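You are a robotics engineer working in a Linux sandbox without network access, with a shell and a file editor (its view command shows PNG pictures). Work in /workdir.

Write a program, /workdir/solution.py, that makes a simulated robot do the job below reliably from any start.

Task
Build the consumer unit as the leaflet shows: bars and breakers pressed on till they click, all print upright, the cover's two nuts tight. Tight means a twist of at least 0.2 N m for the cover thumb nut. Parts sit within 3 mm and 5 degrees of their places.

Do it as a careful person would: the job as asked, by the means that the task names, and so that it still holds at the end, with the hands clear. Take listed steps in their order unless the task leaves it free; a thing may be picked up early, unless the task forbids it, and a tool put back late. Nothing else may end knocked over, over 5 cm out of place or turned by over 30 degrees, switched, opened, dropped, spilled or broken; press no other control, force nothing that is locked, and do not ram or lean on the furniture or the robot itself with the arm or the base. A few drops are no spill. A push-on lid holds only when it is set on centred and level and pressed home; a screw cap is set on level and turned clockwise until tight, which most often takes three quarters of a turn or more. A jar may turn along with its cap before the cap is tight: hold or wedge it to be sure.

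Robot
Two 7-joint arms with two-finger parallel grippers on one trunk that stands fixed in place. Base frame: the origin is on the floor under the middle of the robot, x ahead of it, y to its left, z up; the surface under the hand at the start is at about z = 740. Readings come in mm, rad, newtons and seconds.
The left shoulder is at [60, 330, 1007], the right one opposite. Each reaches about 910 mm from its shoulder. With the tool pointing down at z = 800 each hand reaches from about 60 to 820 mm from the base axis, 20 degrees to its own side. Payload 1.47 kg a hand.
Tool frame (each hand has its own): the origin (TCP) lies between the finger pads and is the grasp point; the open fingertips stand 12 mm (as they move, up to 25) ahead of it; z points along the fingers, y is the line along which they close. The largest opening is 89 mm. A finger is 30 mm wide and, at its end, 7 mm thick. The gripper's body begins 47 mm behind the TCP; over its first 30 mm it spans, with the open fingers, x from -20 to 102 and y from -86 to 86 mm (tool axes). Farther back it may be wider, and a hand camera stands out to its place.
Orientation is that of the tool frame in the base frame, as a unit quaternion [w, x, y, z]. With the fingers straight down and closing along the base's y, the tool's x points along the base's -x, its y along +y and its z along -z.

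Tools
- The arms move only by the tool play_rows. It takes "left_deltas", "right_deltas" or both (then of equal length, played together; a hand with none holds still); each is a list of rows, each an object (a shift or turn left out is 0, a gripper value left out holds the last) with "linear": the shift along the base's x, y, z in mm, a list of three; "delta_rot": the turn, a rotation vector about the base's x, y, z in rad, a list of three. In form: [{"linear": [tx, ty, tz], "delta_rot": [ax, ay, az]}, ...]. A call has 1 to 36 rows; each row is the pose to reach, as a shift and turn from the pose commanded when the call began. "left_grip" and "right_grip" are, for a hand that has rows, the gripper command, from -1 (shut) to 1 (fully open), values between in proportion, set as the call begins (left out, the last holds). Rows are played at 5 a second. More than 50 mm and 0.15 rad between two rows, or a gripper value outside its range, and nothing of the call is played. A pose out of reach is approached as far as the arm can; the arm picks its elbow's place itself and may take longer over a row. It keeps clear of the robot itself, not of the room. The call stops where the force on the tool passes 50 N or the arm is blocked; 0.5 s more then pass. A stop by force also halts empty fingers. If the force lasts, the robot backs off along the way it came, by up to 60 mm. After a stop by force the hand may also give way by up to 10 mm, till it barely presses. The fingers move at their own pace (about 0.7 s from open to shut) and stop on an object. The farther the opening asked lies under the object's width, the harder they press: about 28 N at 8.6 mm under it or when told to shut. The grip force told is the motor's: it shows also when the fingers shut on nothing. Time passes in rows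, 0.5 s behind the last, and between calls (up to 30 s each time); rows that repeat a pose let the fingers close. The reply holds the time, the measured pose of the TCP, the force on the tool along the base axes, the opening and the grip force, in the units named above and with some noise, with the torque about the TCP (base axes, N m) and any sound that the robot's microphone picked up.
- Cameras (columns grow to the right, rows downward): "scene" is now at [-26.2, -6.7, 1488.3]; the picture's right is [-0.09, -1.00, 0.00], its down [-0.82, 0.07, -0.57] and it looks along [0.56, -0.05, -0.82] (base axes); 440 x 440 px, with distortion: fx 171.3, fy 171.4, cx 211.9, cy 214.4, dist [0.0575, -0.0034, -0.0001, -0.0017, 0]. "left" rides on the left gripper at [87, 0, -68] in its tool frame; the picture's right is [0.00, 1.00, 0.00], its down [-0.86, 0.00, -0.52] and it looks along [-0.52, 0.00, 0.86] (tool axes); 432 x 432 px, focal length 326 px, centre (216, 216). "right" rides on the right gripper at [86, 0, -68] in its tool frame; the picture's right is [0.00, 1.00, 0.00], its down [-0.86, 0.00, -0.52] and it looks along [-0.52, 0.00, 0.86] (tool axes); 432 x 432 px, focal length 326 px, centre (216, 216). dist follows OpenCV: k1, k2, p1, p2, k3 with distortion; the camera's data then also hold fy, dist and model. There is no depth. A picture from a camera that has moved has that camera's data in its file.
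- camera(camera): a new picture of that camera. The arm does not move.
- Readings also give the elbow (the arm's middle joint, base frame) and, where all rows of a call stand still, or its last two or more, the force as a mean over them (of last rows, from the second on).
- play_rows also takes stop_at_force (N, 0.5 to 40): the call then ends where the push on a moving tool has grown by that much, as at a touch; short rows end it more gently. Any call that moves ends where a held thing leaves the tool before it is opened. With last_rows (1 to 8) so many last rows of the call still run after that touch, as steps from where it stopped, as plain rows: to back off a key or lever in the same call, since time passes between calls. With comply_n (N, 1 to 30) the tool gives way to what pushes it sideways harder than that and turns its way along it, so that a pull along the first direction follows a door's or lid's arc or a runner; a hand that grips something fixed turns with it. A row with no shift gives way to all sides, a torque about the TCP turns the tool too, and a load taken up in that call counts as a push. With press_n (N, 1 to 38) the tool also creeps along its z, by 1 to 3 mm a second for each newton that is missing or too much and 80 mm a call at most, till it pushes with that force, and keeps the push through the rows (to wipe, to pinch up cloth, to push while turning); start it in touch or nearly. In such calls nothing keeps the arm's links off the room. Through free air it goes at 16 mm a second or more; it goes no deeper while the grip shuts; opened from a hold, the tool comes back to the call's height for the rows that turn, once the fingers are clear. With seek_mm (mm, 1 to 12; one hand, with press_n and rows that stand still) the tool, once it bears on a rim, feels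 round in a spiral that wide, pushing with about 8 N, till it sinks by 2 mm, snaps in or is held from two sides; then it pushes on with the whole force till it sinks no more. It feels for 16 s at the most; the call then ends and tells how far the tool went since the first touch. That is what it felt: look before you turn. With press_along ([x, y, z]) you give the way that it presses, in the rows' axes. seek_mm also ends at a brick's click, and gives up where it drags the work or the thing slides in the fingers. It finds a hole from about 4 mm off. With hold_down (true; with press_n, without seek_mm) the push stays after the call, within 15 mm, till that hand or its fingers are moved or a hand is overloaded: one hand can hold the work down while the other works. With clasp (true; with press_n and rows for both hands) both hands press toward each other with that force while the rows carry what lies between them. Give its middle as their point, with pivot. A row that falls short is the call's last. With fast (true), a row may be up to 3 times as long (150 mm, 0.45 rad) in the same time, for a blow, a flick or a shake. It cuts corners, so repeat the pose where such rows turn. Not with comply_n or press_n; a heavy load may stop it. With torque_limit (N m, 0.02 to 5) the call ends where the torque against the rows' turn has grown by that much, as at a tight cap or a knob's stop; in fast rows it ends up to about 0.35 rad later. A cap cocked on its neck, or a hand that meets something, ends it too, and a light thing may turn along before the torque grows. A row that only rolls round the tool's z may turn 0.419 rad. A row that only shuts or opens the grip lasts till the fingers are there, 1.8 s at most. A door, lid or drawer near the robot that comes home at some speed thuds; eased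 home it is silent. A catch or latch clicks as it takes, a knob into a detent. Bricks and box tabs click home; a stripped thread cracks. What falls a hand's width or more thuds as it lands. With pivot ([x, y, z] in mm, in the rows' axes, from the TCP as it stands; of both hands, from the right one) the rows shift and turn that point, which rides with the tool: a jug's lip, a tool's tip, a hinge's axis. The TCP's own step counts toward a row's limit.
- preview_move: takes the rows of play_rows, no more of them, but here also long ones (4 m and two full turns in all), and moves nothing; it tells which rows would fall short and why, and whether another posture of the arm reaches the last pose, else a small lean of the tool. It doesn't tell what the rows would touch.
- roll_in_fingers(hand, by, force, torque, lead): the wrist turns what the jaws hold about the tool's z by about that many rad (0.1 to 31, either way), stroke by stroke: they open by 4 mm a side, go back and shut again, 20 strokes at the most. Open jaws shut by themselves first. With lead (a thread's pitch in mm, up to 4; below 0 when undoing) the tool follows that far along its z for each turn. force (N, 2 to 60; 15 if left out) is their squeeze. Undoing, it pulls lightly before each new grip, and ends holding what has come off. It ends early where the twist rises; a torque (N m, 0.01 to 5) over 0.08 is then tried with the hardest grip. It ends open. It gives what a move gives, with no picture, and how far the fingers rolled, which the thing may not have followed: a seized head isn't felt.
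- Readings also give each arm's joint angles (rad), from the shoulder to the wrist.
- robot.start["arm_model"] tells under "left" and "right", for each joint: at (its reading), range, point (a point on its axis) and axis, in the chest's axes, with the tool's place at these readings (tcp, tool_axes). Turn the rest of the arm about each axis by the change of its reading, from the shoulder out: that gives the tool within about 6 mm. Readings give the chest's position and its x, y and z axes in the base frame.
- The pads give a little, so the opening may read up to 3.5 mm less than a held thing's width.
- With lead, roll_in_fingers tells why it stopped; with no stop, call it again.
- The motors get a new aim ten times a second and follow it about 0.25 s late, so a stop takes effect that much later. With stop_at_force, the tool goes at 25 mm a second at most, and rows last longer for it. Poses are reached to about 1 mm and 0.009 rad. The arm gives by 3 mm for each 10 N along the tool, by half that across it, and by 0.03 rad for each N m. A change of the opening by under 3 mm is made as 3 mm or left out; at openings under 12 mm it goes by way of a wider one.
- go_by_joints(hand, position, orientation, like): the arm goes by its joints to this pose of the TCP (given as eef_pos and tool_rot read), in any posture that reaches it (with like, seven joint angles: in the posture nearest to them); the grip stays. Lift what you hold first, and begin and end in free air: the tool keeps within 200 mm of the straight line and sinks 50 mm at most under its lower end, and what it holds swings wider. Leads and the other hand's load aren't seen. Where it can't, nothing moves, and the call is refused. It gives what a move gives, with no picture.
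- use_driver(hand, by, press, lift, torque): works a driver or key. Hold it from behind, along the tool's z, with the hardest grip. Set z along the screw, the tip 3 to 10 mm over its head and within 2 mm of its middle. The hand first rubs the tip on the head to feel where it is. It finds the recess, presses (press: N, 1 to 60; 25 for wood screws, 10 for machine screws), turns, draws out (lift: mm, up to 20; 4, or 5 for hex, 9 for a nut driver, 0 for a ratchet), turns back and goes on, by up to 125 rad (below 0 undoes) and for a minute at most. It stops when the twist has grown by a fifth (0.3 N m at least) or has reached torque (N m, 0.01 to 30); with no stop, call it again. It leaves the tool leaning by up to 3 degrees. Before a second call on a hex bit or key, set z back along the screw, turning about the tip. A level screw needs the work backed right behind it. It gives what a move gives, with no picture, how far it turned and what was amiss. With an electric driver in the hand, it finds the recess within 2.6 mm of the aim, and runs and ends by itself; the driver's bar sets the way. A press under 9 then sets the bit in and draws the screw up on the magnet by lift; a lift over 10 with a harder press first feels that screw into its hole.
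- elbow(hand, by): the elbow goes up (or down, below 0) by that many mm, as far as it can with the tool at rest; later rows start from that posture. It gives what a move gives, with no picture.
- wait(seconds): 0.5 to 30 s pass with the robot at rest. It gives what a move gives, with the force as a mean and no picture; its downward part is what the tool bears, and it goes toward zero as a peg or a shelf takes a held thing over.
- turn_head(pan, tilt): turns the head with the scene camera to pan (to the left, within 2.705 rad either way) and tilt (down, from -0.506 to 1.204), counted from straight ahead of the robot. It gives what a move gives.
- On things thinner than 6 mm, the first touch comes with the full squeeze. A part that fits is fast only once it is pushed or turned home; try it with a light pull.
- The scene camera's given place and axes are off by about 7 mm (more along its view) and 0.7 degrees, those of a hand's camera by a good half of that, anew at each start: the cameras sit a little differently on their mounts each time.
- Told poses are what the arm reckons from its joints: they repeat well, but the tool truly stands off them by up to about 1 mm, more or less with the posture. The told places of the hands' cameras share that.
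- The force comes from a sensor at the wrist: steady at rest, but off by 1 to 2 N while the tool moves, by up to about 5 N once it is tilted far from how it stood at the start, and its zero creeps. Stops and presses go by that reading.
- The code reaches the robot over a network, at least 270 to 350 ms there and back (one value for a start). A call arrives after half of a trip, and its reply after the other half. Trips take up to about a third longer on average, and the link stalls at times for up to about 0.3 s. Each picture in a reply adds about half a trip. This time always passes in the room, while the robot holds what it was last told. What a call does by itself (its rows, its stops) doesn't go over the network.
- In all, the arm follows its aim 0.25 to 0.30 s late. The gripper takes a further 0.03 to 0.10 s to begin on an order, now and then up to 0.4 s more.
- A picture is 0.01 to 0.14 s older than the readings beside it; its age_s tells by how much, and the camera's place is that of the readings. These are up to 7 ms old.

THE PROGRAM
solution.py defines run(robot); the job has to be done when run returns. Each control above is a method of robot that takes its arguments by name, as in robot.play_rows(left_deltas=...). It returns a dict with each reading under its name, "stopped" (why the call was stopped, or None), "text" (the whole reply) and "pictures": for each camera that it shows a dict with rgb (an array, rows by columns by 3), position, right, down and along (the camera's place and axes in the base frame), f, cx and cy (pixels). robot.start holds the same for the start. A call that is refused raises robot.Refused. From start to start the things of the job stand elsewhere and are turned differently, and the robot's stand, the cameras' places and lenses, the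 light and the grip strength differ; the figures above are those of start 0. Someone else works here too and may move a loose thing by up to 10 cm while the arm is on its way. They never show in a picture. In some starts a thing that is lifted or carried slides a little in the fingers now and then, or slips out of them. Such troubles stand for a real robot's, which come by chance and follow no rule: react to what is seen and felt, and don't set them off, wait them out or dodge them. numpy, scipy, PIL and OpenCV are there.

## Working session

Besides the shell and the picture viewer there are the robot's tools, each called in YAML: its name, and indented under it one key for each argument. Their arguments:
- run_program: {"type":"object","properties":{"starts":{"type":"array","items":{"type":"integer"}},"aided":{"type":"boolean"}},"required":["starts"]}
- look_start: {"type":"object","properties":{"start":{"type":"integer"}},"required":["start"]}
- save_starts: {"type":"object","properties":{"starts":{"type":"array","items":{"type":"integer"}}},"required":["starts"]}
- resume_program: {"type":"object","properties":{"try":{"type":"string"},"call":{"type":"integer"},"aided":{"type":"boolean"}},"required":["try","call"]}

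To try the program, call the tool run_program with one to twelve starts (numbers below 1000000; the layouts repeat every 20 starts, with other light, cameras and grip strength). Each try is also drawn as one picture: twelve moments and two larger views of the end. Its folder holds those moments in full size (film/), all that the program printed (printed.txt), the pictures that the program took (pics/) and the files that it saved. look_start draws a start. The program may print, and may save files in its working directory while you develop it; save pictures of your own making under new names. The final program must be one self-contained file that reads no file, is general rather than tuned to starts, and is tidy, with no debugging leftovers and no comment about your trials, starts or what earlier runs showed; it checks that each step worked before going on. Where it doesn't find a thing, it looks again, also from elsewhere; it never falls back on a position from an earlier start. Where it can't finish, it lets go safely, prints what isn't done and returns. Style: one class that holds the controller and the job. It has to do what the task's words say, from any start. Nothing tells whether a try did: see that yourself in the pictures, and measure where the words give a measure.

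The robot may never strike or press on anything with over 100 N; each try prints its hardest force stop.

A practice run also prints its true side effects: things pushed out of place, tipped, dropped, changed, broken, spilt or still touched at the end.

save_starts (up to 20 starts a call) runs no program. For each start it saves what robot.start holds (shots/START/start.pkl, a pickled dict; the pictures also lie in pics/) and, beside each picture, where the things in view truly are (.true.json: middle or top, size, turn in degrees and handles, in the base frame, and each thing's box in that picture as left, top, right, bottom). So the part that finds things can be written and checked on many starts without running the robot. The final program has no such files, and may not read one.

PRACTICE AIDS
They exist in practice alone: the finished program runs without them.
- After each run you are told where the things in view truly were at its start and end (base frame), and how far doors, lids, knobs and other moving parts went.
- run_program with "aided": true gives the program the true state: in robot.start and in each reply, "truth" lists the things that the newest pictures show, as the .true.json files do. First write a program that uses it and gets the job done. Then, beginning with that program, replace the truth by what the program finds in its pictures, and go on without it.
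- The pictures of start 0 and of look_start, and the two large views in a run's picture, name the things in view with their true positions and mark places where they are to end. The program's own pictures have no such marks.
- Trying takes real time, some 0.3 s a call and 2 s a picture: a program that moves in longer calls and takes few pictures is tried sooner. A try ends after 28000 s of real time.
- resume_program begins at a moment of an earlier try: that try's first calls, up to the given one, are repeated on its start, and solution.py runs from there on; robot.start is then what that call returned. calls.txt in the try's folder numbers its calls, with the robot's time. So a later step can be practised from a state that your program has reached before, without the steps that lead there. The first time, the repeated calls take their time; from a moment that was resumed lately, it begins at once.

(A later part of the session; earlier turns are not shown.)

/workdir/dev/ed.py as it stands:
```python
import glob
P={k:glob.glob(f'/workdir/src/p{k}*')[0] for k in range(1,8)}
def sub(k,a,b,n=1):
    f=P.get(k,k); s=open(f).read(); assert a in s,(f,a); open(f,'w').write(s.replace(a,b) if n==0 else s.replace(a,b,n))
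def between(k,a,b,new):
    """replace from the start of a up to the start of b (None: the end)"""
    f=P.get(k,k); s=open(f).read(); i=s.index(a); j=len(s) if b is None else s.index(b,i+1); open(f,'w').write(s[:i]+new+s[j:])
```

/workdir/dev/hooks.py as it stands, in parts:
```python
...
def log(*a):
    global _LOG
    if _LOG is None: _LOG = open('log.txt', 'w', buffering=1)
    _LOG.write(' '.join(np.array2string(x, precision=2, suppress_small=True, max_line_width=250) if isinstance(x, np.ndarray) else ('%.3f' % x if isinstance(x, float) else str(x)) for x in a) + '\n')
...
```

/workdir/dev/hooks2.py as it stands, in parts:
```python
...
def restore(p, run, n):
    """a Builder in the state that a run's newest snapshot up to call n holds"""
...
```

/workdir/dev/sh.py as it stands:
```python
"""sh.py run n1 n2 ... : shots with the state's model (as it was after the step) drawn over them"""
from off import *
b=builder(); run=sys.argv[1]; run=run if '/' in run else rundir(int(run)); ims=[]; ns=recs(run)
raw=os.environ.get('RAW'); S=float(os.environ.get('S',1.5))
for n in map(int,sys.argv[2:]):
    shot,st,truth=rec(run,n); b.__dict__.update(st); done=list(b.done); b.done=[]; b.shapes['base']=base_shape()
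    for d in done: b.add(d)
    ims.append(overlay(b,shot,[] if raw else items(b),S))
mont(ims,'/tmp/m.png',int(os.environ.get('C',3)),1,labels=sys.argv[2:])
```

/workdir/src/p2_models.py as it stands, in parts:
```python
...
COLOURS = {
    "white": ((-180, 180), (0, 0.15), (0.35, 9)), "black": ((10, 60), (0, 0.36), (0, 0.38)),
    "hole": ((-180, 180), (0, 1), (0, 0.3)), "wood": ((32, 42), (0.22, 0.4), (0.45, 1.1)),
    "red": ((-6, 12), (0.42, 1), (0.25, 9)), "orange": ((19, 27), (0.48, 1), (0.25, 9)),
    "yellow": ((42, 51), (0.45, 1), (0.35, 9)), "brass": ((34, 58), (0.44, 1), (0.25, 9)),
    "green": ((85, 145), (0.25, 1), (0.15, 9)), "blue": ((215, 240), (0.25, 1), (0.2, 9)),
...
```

run_program:
  starts: [40,45,47,42,48,49]
  aided: true

```text
start 40: the program ran to its end; ended at 350 s after 201 calls; force stops 0; side effects: none; picture: runs/016_start40/film.png
truly, at the start (base frame, mm): consumer unit base middle [515.0, -100.0, 776.0], turned -90.0 degrees; consumer unit cover middle [402.0, -367.0, 750.0], turned 16.0 degrees; neutral terminal bar middle [290.0, -139.0, 747.0], turned 89.0 degrees; earth terminal bar middle [351.0, -159.0, 747.0], turned -29.0 degrees; insulated busbar middle [459.0, 127.0, 746.0], turned -97.0 degrees; main switch module middle [308.0, 359.0, 758.0], turned 178.0 degrees; earth leakage module middle [385.0, 202.0, 758.0], turned -179.0 degrees; hob breaker module middle [563.0, 136.0, 749.0], turned -36.0 degrees; oven breaker module middle [478.0, 360.0, 749.0], turned -93.0 degrees; socket breaker module middle [338.0, 81.0, 749.0], turned -148.0 degrees; fridge breaker module middle [299.0, 181.0, 749.0], turned -18.0 degrees; light breaker module middle [689.0, 16.0, 749.0], turned 88.0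 degrees; cover thumb nut middle [709.0, -295.0, 748.0], turned -144.0 degrees; cover thumb nut middle [620.0, -461.0, 748.0], turned -85.0 degrees; leaflet middle [834.0, -42.0, 873.0], turned -84.0 degrees
truly, at the end (base frame, mm): consumer unit base middle [515.0, -100.0, 776.0], turned -90.0 degrees; consumer unit cover middle [402.0, -367.0, 750.0], turned 16.0 degrees; neutral terminal bar middle [290.0, -139.0, 747.0], turned 89.0 degrees; earth terminal bar middle [598.0, -110.0, 750.0], turned -91.0 degrees; insulated busbar middle [460.0, -100.0, 757.0], turned 90.0 degrees; main switch module middle [308.0, 359.0, 758.0], turned 178.0 degrees; earth leakage module middle [385.0, 202.0, 758.0], turned -179.0 degrees; hob breaker module middle [563.0, 136.0, 749.0], turned -36.0 degrees; oven breaker module middle [478.0, 360.0, 749.0], turned -93.0 degrees; socket breaker module middle [338.0, 81.0, 749.0], turned -148.0 degrees; fridge breaker module middle [299.0, 181.0, 749.0], turned -18.0 degrees; light breaker module middle [689.0, 16.0, 749.0], turned 88.0 degrees
Not done: earth bar (['it was not found']) and what follows it.

start 45: the program ran to its end; ended at 43 s after 26 calls; force stops 0; side effects: none; picture: runs/016_start45/film.png
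truly, at the start (base frame, mm): consumer unit base middle [556.0, -68.0, 776.0], turned -86.0 degrees; consumer unit cover middle [478.0, -458.0, 750.0], turned -8.0 degrees; neutral terminal bar middle [376.0, 94.0, 747.0], turned 75.0 degrees; earth terminal bar middle [396.0, -261.0, 747.0], turned -165.0 degrees; insulated busbar middle [382.0, -45.0, 753.0], turned -103.0 degrees; main switch module middle [475.0, 130.0, 758.0], turned -19.0 degrees; earth leakage module middle [713.0, 124.0, 758.0], turned -179.0 degrees; hob breaker module middle [408.0, 429.0, 749.0], turned 7.0 degrees; oven breaker module middle [340.0, 242.0, 749.0], turned -178.0 degrees; socket breaker module middle [638.0, 240.0, 749.0], turned -129.0 degrees; fridge breaker module middle [492.0, 281.0, 749.0], turned -173.0 degrees; light breaker module middle [612.0, 126.0, 749.0], turned -78.0 degrees; cover thumb nut middle [539.0, -282.0, 748.0], turned -135.0 degrees; cover thumb nut middle [700.0, -283.0, 748.0], turned -1.0 degrees
truly, at the end (base frame, mm): consumer unit base middle [556.0, -68.0, 776.0], turned -86.0 degrees; consumer unit cover middle [478.0, -458.0, 750.0], turned -8.0 degrees; neutral terminal bar middle [376.0, 94.0, 747.0], turned 75.0 degrees; earth terminal bar middle [396.0, -261.0, 747.0], turned -165.0 degrees; insulated busbar middle [382.0, -45.0, 753.0], turned -103.0 degrees; main switch module middle [475.0, 130.0, 758.0], turned -19.0 degrees; earth leakage module middle [713.0, 124.0, 758.0], turned -179.0 degrees; hob breaker module middle [408.0, 429.0, 749.0], turned 7.0 degrees; oven breaker module middle [340.0, 242.0, 749.0], turned -178.0 degrees; socket breaker module middle [638.0, 240.0, 749.0], turned -129.0 degrees; fridge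 breaker module middle [492.0, 281.0, 749.0], turned -173.0 degrees; light breaker module middle [612.0, 126.0, 749.0], turned -78.0 degrees; cover thumb nut middle [539.0, -282.0, 748.0], turned -135.0 degrees; cover thumb nut middle [700.0, -283.0, 748.0], turned -1.0 degrees
Traceback (most recent call last):
  File "solution.py", line 1652, in run
    dev_run(p)
    ~~~~~~~^^^
  File "<string>", line 32, in dev_run
  File "solution.py", line 1579, in build
    self.explore()
    ~~~~~~~~~~~~^^
  File "solution.py", line 1119, in explore
    centre = place(self.poses["base"], 20 * Z)
                   ~~~~~~~~~~^^^^^^^^
KeyError: 'base'

start 47: the program ran to its end; ended at 1220 s after 696 calls; force stops 1, the hardest at 58 N; side effects: none; picture: runs/016_start47/film.png
truly, at the start (base frame, mm): consumer unit base middle [497.0, -136.0, 776.0], turned 13.0 degrees; consumer unit cover middle [389.0, -435.0, 750.0], turned -90.0 degrees; neutral terminal bar middle [254.0, -230.0, 747.0], turned 83.0 degrees; earth terminal bar middle [272.0, -58.0, 747.0], turned -89.0 degrees; insulated busbar middle [315.0, -202.0, 753.0], turned -105.0 degrees; main switch module middle [361.0, 359.0, 758.0], turned 27.0 degrees; earth leakage module middle [540.0, 256.0, 758.0], turned -90.0 degrees; hob breaker module middle [237.0, 44.0, 749.0], turned -144.0 degrees; oven breaker module middle [556.0, 81.0, 749.0], turned -161.0 degrees; socket breaker module middle [308.0, 136.0, 749.0], turned -65.0 degrees; fridge breaker module middle [427.0, 158.0, 749.0], turned -74.0 degrees; light breaker module middle [301.0, 246.0, 749.0], turned 5.0 degrees; cover thumb nut middle [626.0, -332.0, 748.0], turned 160.0 degrees; cover thumb nut middle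 [578.0, -400.0, 748.0], turned -178.0 degrees
truly, at the end (base frame, mm): consumer unit base middle [497.0, -136.0, 776.0], turned 14.0 degrees; consumer unit cover middle [498.0, -136.0, 806.0], turned 13.0 degrees; main switch module middle [561.0, -129.0, 783.0], turned 13.0 degrees; earth leakage module middle [526.0, -138.0, 782.0], turned 14.0 degrees; hob breaker module middle [500.0, -144.0, 783.0], turned 14.0 degrees; oven breaker module middle [482.0, -148.0, 783.0], turned 14.0 degrees; socket breaker module middle [464.0, -152.0, 783.0], turned 14.0 degrees; fridge breaker module middle [447.0, -157.0, 786.0], turned 14.0 degrees; light breaker module middle [430.0, -162.0, 783.0], turned 14.0 degrees
Not done: cover (['it was not found']) and what follows it.

start 42: the program ran to its end; ended at 1283 s after 714 calls; force stops 1, the hardest at 58 N; side effects: none; picture: runs/016_start42/film.png
truly, at the start (base frame, mm): consumer unit base middle [441.0, -100.0, 776.0], turned -91.0 degrees; consumer unit cover middle [364.0, -413.0, 750.0], turned -101.0 degrees; neutral terminal bar middle [288.0, -61.0, 747.0], turned 87.0 degrees; earth terminal bar middle [247.0, 51.0, 747.0], turned 129.0 degrees; insulated busbar middle [233.0, -123.0, 746.0], turned 95.0 degrees; main switch module middle [378.0, 103.0, 758.0], turned 102.0 degrees; earth leakage module middle [421.0, 350.0, 758.0], turned -159.0 degrees; hob breaker module middle [233.0, 230.0, 749.0], turned -135.0 degrees; oven breaker module middle [434.0, 228.0, 749.0], turned 128.0 degrees; socket breaker module middle [496.0, 106.0, 749.0], turned -29.0 degrees; fridge breaker module middle [560.0, 220.0, 749.0], turned -10.0 degrees; light breaker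 module middle [350.0, 231.0, 749.0], turned 63.0 degrees; cover thumb nut middle [541.0, -303.0, 748.0], turned 125.0 degrees; cover thumb nut middle [665.0, -326.0, 748.0], turned 133.0 degrees
truly, at the end (base frame, mm): consumer unit base middle [437.0, -101.0, 776.0], turned -91.0 degrees; consumer unit cover middle [437.0, -101.0, 806.0], turned -91.0 degrees; main switch module middle [428.0, -165.0, 783.0], turned -91.0 degrees; earth leakage module middle [429.0, -129.0, 782.0], turned -91.0 degrees; hob breaker module middle [430.0, -101.0, 786.0], turned -91.0 degrees; oven breaker module middle [430.0, -83.0, 786.0], turned -91.0 degrees; socket breaker module middle [430.0, -65.0, 783.0], turned -91.0 degrees; fridge breaker module middle [430.0, -48.0, 783.0], turned -91.0 degrees; light breaker module middle [430.0, -29.0, 783.0], turned -91.0 degrees; cover thumb nut middle [541.0, -303.0, 748.0], turned 125.0 degrees; cover thumb nut middle [665.0, -326.0, 748.0], turned 133.0 degrees
Not done: cover (['it was not found']) and what follows it.

start 48: the program ran to its end; ended at 581 s after 335 calls; force stops 0; side effects: fb neutral is still touched; picture: runs/016_start48/film.png
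truly, at the start (base frame, mm): consumer unit base middle [588.0, -51.0, 776.0], turned -20.0 degrees; consumer unit cover middle [460.0, -373.0, 750.0], turned -84.0 degrees; neutral terminal bar middle [351.0, -152.0, 747.0], turned -75.0 degrees; earth terminal bar middle [355.0, 10.0, 747.0], turned -137.0 degrees; insulated busbar middle [418.0, -50.0, 753.0], turned -90.0 degrees; main switch module middle [372.0, 113.0, 758.0], turned 109.0 degrees; earth leakage module middle [683.0, 165.0, 758.0], turned -72.0 degrees; hob breaker module middle [608.0, 346.0, 749.0], turned -141.0 degrees; oven breaker module middle [515.0, 216.0, 749.0], turned -155.0 degrees; socket breaker module middle [393.0, 214.0, 749.0], turned -93.0 degrees; fridge breaker module middle [562.0, 129.0, 749.0], turned -53.0 degrees; light breaker module middle [530.0, 467.0, 749.0], turned 34.0 degrees; cover thumb nut middle [616.0, -305.0, 748.0], turned -73.0 degrees; cover thumb nut middle [642.0, -232.0, 748.0], turned -177.0 degrees
truly, at the end (base frame, mm): consumer unit base middle [588.0, -51.0, 776.0], turned -19.0 degrees; consumer unit cover middle [460.0, -373.0, 750.0], turned -84.0 degrees; neutral terminal bar middle [358.0, -469.0, 1004.0], turned 151.0 degrees; earth terminal bar middle [656.0, -13.0, 757.0], turned 161.0 degrees; insulated busbar middle [569.0, -103.0, 757.0], turned -19.0 degrees; main switch module middle [372.0, 113.0, 758.0], turned 109.0 degrees; earth leakage module middle [683.0, 165.0, 758.0], turned -72.0 degrees; hob breaker module middle [608.0, 346.0, 749.0], turned -141.0 degrees; oven breaker module middle [515.0, 216.0, 749.0], turned -155.0 degrees; socket breaker module middle [393.0, 214.0, 749.0], turned -93.0 degrees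; fridge breaker module middle [562.0, 129.0, 749.0], turned -53.0 degrees; light breaker module middle [530.0, 467.0, 749.0], turned 34.0 degrees; cover thumb nut middle [616.0, -305.0, 748.0], turned -73.0 degrees; cover thumb nut middle [642.0, -232.0, 748.0], turned -177.0 degrees
Not done: neutral bar (['it was not found']) and what follows it.

start 49: the program ran to its end; ended at 1280 s after 751 calls; force stops 2, the hardest at 61 N; side effects: fb cover is still touched; picture: runs/016_start49/film.png
truly, at the start (base frame, mm): consumer unit base middle [498.0, -130.0, 776.0], turned -97.0 degrees; consumer unit cover middle [401.0, -481.0, 750.0], turned -160.0 degrees; neutral terminal bar middle [261.0, -269.0, 747.0], turned 68.0 degrees; earth terminal bar middle [340.0, 33.0, 747.0], turned -114.0 degrees; insulated busbar middle [529.0, 80.0, 746.0], turned 175.0 degrees; main switch module middle [457.0, 182.0, 758.0], turned -75.0 degrees; earth leakage module middle [591.0, 187.0, 758.0], turned 105.0 degrees; hob breaker module middle [261.0, 272.0, 749.0], turned -27.0 degrees; oven breaker module middle [310.0, 143.0, 749.0], turned -171.0 degrees; socket breaker module middle [559.0, 314.0, 749.0], turned 160.0 degrees; fridge breaker module middle [296.0, -69.0, 749.0], turned -83.0 degrees; light breaker module middle [378.0, 341.0, 749.0], turned -164.0 degrees; cover thumb nut middle [330.0, -258.0, 748.0], turned 53.0 degrees; cover thumb nut middle [670.0, -400.0, 748.0], turned -152.0 degrees; leaflet middle [755.0, -78.0, 873.0], turned -89.0 degrees
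truly, at the end (base frame, mm): consumer unit base middle [497.0, -130.0, 776.0], turned -97.0 degrees; consumer unit cover middle [380.0, -434.0, 1018.0], turned 151.0 degrees; neutral terminal bar middle [561.0, -86.0, 757.0], turned -97.0 degrees; earth terminal bar middle [548.0, -189.0, 757.0], turned -97.0 degrees; insulated busbar middle [442.0, -124.0, 757.0], turned 83.0 degrees; main switch module middle [482.0, -192.0, 783.0], turned -98.0 degrees; earth leakage module middle [485.0, -156.0, 783.0], turned -98.0 degrees; hob breaker module middle [485.0, -129.0, 784.0], turned -97.0 degrees; oven breaker module middle [491.0, -112.0, 783.0], turned -97.0 degrees; socket breaker module middle [494.0, -94.0, 783.0], turned -97.0 degrees; fridge breaker module middle [497.0, -76.0, 783.0], turned -97.0 degrees; light breaker module middle [498.0, -59.0, 783.0], turned -97.0 degrees; cover thumb nut middle [330.0, -258.0, 748.0], turned 53.0 degrees; cover thumb nut middle [670.0, -400.0, 748.0], turned -152.0 degrees
Not done: cover (['it does not go down to its place']) and what follows it.
```

```bash
cd /workdir
cat > dev/lg.sh <<'E'
#!/bin/sh
# lg.sh run_dir from to : the log between two call numbers, shortened
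awk -v a=$2 -v b=$3 '{ if (match($0,/^  #[0-9]+/)) n=substr($0,4,RLENGTH-3)+0; if (n>=a && n<=b) print }' /workdir/runs/$1/log.txt | grep -v " go_b" | sed -e 's/\[0\. 0\. 0\.\] //g' -e 's/press_along=\[[^]]*\]//' -e 's/; the commanded pose.*//' -e 's/stops so far: [0-9]*, the hardest at//' -e 's/stopped in row \([0-9]*\) ([a-z]* hand):/STOP\1/' -e 's/the force on the tool changed by as much as was asked/touch/' -e 's/  */ /g' -e 's/\([0-9]\.[0-9]\)[0-9]* *$/\1/' | cut -c1-${W:-190}
E
chmod +x dev/lg.sh; for s in 47 42 49; do echo "--- $s"; grep -E "^!!|^DONE|search|passed|put_down" runs/016_start$s/log.txt | grep -v "^!! pass_on\|^!! pick\|^!! seat.*no longer" | cut -c1-110 | tr '\n' ';' | sed 's/RuntimeError //g; s/\.[0-9]*;/;/g'; echo; done
```

```text
--- 47
DONE busbar t 182;DONE earth bar t 260;DONE neutral bar t 345;DONE main switch t 443;DONE earth leakage module t 537;DONE hob breaker t 614;DONE oven breaker t 707;DONE socket breaker t 801;DONE fridge breaker t 906;  #567 t1002 l play 7x [0. 0. 0.] [0. 0. 0.] press_n=26 press_along=[ 0  0 -1] comply_n=1.5 -> [418.9, -164.7,;DONE light breaker t 1016;!! seat it does not go down to its place;!! seat it does not go down to its place;!! confirm base no longer in place;== search @636 [];
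--- 42
DONE busbar t 196;!! close_on the fingers did not get hold of it;== search @118 [];DONE earth bar t 331;DONE neutral bar t 422;DONE main switch t 508;DONE earth leakage module t 603;DONE hob breaker t 703;DONE oven breaker t 812;DONE socket breaker t 922;DONE fridge breaker t 1019;  #615 t1102 l play 7x [0. 0. 0.] [0. 0. 0.] press_n=38 press_along=[ 0  0 -1] comply_n=1.5 -> [437.1, -19.2, ;DONE light breaker t 1118;!! confirm base no longer in place;== search @654 [];
--- 49
DONE busbar t 197;DONE earth bar t 282;DONE neutral bar t 377;DONE main switch t 463;DONE earth leakage module t 544;  #362 t628 l play 7x [0. 0. 0.] [0. 0. 0.] press_n=38 press_along=[ 0  0 -1] comply_n=1.5 -> [490.5, -120.6, ;DONE hob breaker t 644;DONE oven breaker t 743;DONE socket breaker t 842;DONE fridge breaker t 933;  #588 t1016 r play 7x [0. 0. 0.] [0. 0. 0.] press_n=32 press_along=[ 0  0 -1] comply_n=1.5 -> [498.9, -51.2, ;DONE light breaker t 1029;!! seat it does not go down to its place;!! seat it does not go down to its place;!! seat it does not go down to its place;!! seat it does not go down to its place;!! seat it does not go down to its place;!! seat it does not go down to its place;!! seat it does not go down to its place;!! seat it does not go down to its place;!! seat it does not go down to its place;
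```

```bash
cd /workdir && dev/lg.sh 016_start40 125 185 | head -70
```

```text
 #126 shot left
 measure earth bar 1 score 0.703 share 1.000 moved [ 0. 0. 0. 0. -0. -0.]
 measure earth bar 100 score 0.774 share 1.000 moved [-0. -1.67 0.76 -2.28 0. -0. ] cpu 0.5
 #129 shot right
 measure earth bar 20 score 0.880 share 0.874 moved [-2.72 1.46 -3.68 -1.13 2.71 -0.15]
 #130 t237 r play 1x [ 4.7 6.7 -9.6] [0.002 0.052 0.015] -> [466.6, 132.7, 981.1] F [-0.2, -0.1, 0.3] T [0.01, -0.01, -0.02] w 26.1
 #131 t240 r play 14x [ 7.9 19.7 -64.4] [ 0.004 -0.002 -0.001] stop_at_force=7 -> [474.0, 152.8, 917.3] F [0.3, 0.1, 0.4] T [-0.02, 0.06, 0.01] w 26.1
 #132 t241 r play 1x right_grip=-1.0 -> [474.3, 152.6, 916.6] F [0.22, 0.05, 0.49] T [-0.09, 0.08, 0.04] w 13.9
 #134 shot right
 gripped off [ 0.56 0. -2.54 0. 1.83 0. ] traced 156
 #135 t244 l play 1x left_grip=1.0 -> [485.9, 171.1, 898.8] F [0.23, -1.87, 0.22] T [0.16, 0.02, -0.14] w 88.8
 #136 t246 l play 3x [29.8 54.7 43.6] -> [515.6, 225.9, 942.4] F [0.3, -1.8, 0.4] T [0.2, 0.02, -0.14] w 88.8
 #138 shot right
 measure earth bar 1 score 0.902 share 1.000 moved [ 0. 0. 0. -0. -0. -0.]
 measure earth bar 100 score 0.906 share 1.000 moved [-0.13 0. -0.09 -0. 0.12 0.01] cpu 0.5
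== pass_on @138 right ['earth bar']
 -- seat right
!! seat RuntimeError it slipped out of the fingers
!! pass_on RuntimeError it slipped out of the fingers
== search @140 []
 #141 t255 r play 1x right_grip=1.0 -> [573.6, -133.7, 865.5] F [0.12, -0.32, 0.25] T [0.05, 0.02, 0.0] w 88.8
 #144 shot right
 #147 shot right
 #151 shot right
detect cpu 0.170 [144, 147, 151] missing ['earth bar'] {}
 #155 shot left
 #158 shot left
 #161 shot left
 #164 shot left
 #167 shot right
 #170 shot right
 #173 shot right
 #176 shot right
detect cpu 0.553 [155, 158, 161, 164, 167, 170, 173, 176] missing ['earth bar'] {}
 #179 shot left
 #182 shot left
 #185 shot left
```

```bash
cd /workdir; wc -l src/*; ls dev runs
```

```text
  174 src/p1_geometry.py
  273 src/p2_models.py
  289 src/p3_motion.py
  259 src/p4_vision.py
  207 src/p5_search.py
  150 src/p6_plan.py
  238 src/p7_job.py
 1590 total
dev:
base.py
cams17.pkl
det.py
e1.py
e2.py
e3.py
e4.py
e5.py
e6.py
e7.py
ed.py
fing.py
fing2.py
hooks.py
hooks2.py
kin.py
lay.py
lg.sh
mb.pkl
mb.py
mb2.py
mc.py
meas.py
mm.py
mont.py
off.py
rect.py
sh.py
t1.py
t10.py
t11.py
t12.py
t13.py
t2.py
t3.py
t4.py
t5.py
t6.py
t7.py
t8.py
t9.py
vt.py

runs:
002_start1
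003_start3
004_start17
005_start0
006_start17
007_start17
008_start17
009_start20
009_start21
009_start22
009_start23
010_start24
010_start25
010_start26
010_start27
010_start28
010_start29
010_start30
010_start31
010_start32
010_start33
010_start34
010_start35
011_start36
011_start37
011_start38
011_start39
012_start40
012_start53
013_start41
013_start42
013_start43
013_start44
013_start45
013_start46
013_start47
013_start48
013_start49
014_start40
014_start45
014_start47
015_start45
016_start40
016_start42
016_start45
016_start47
016_start48
016_start49
```

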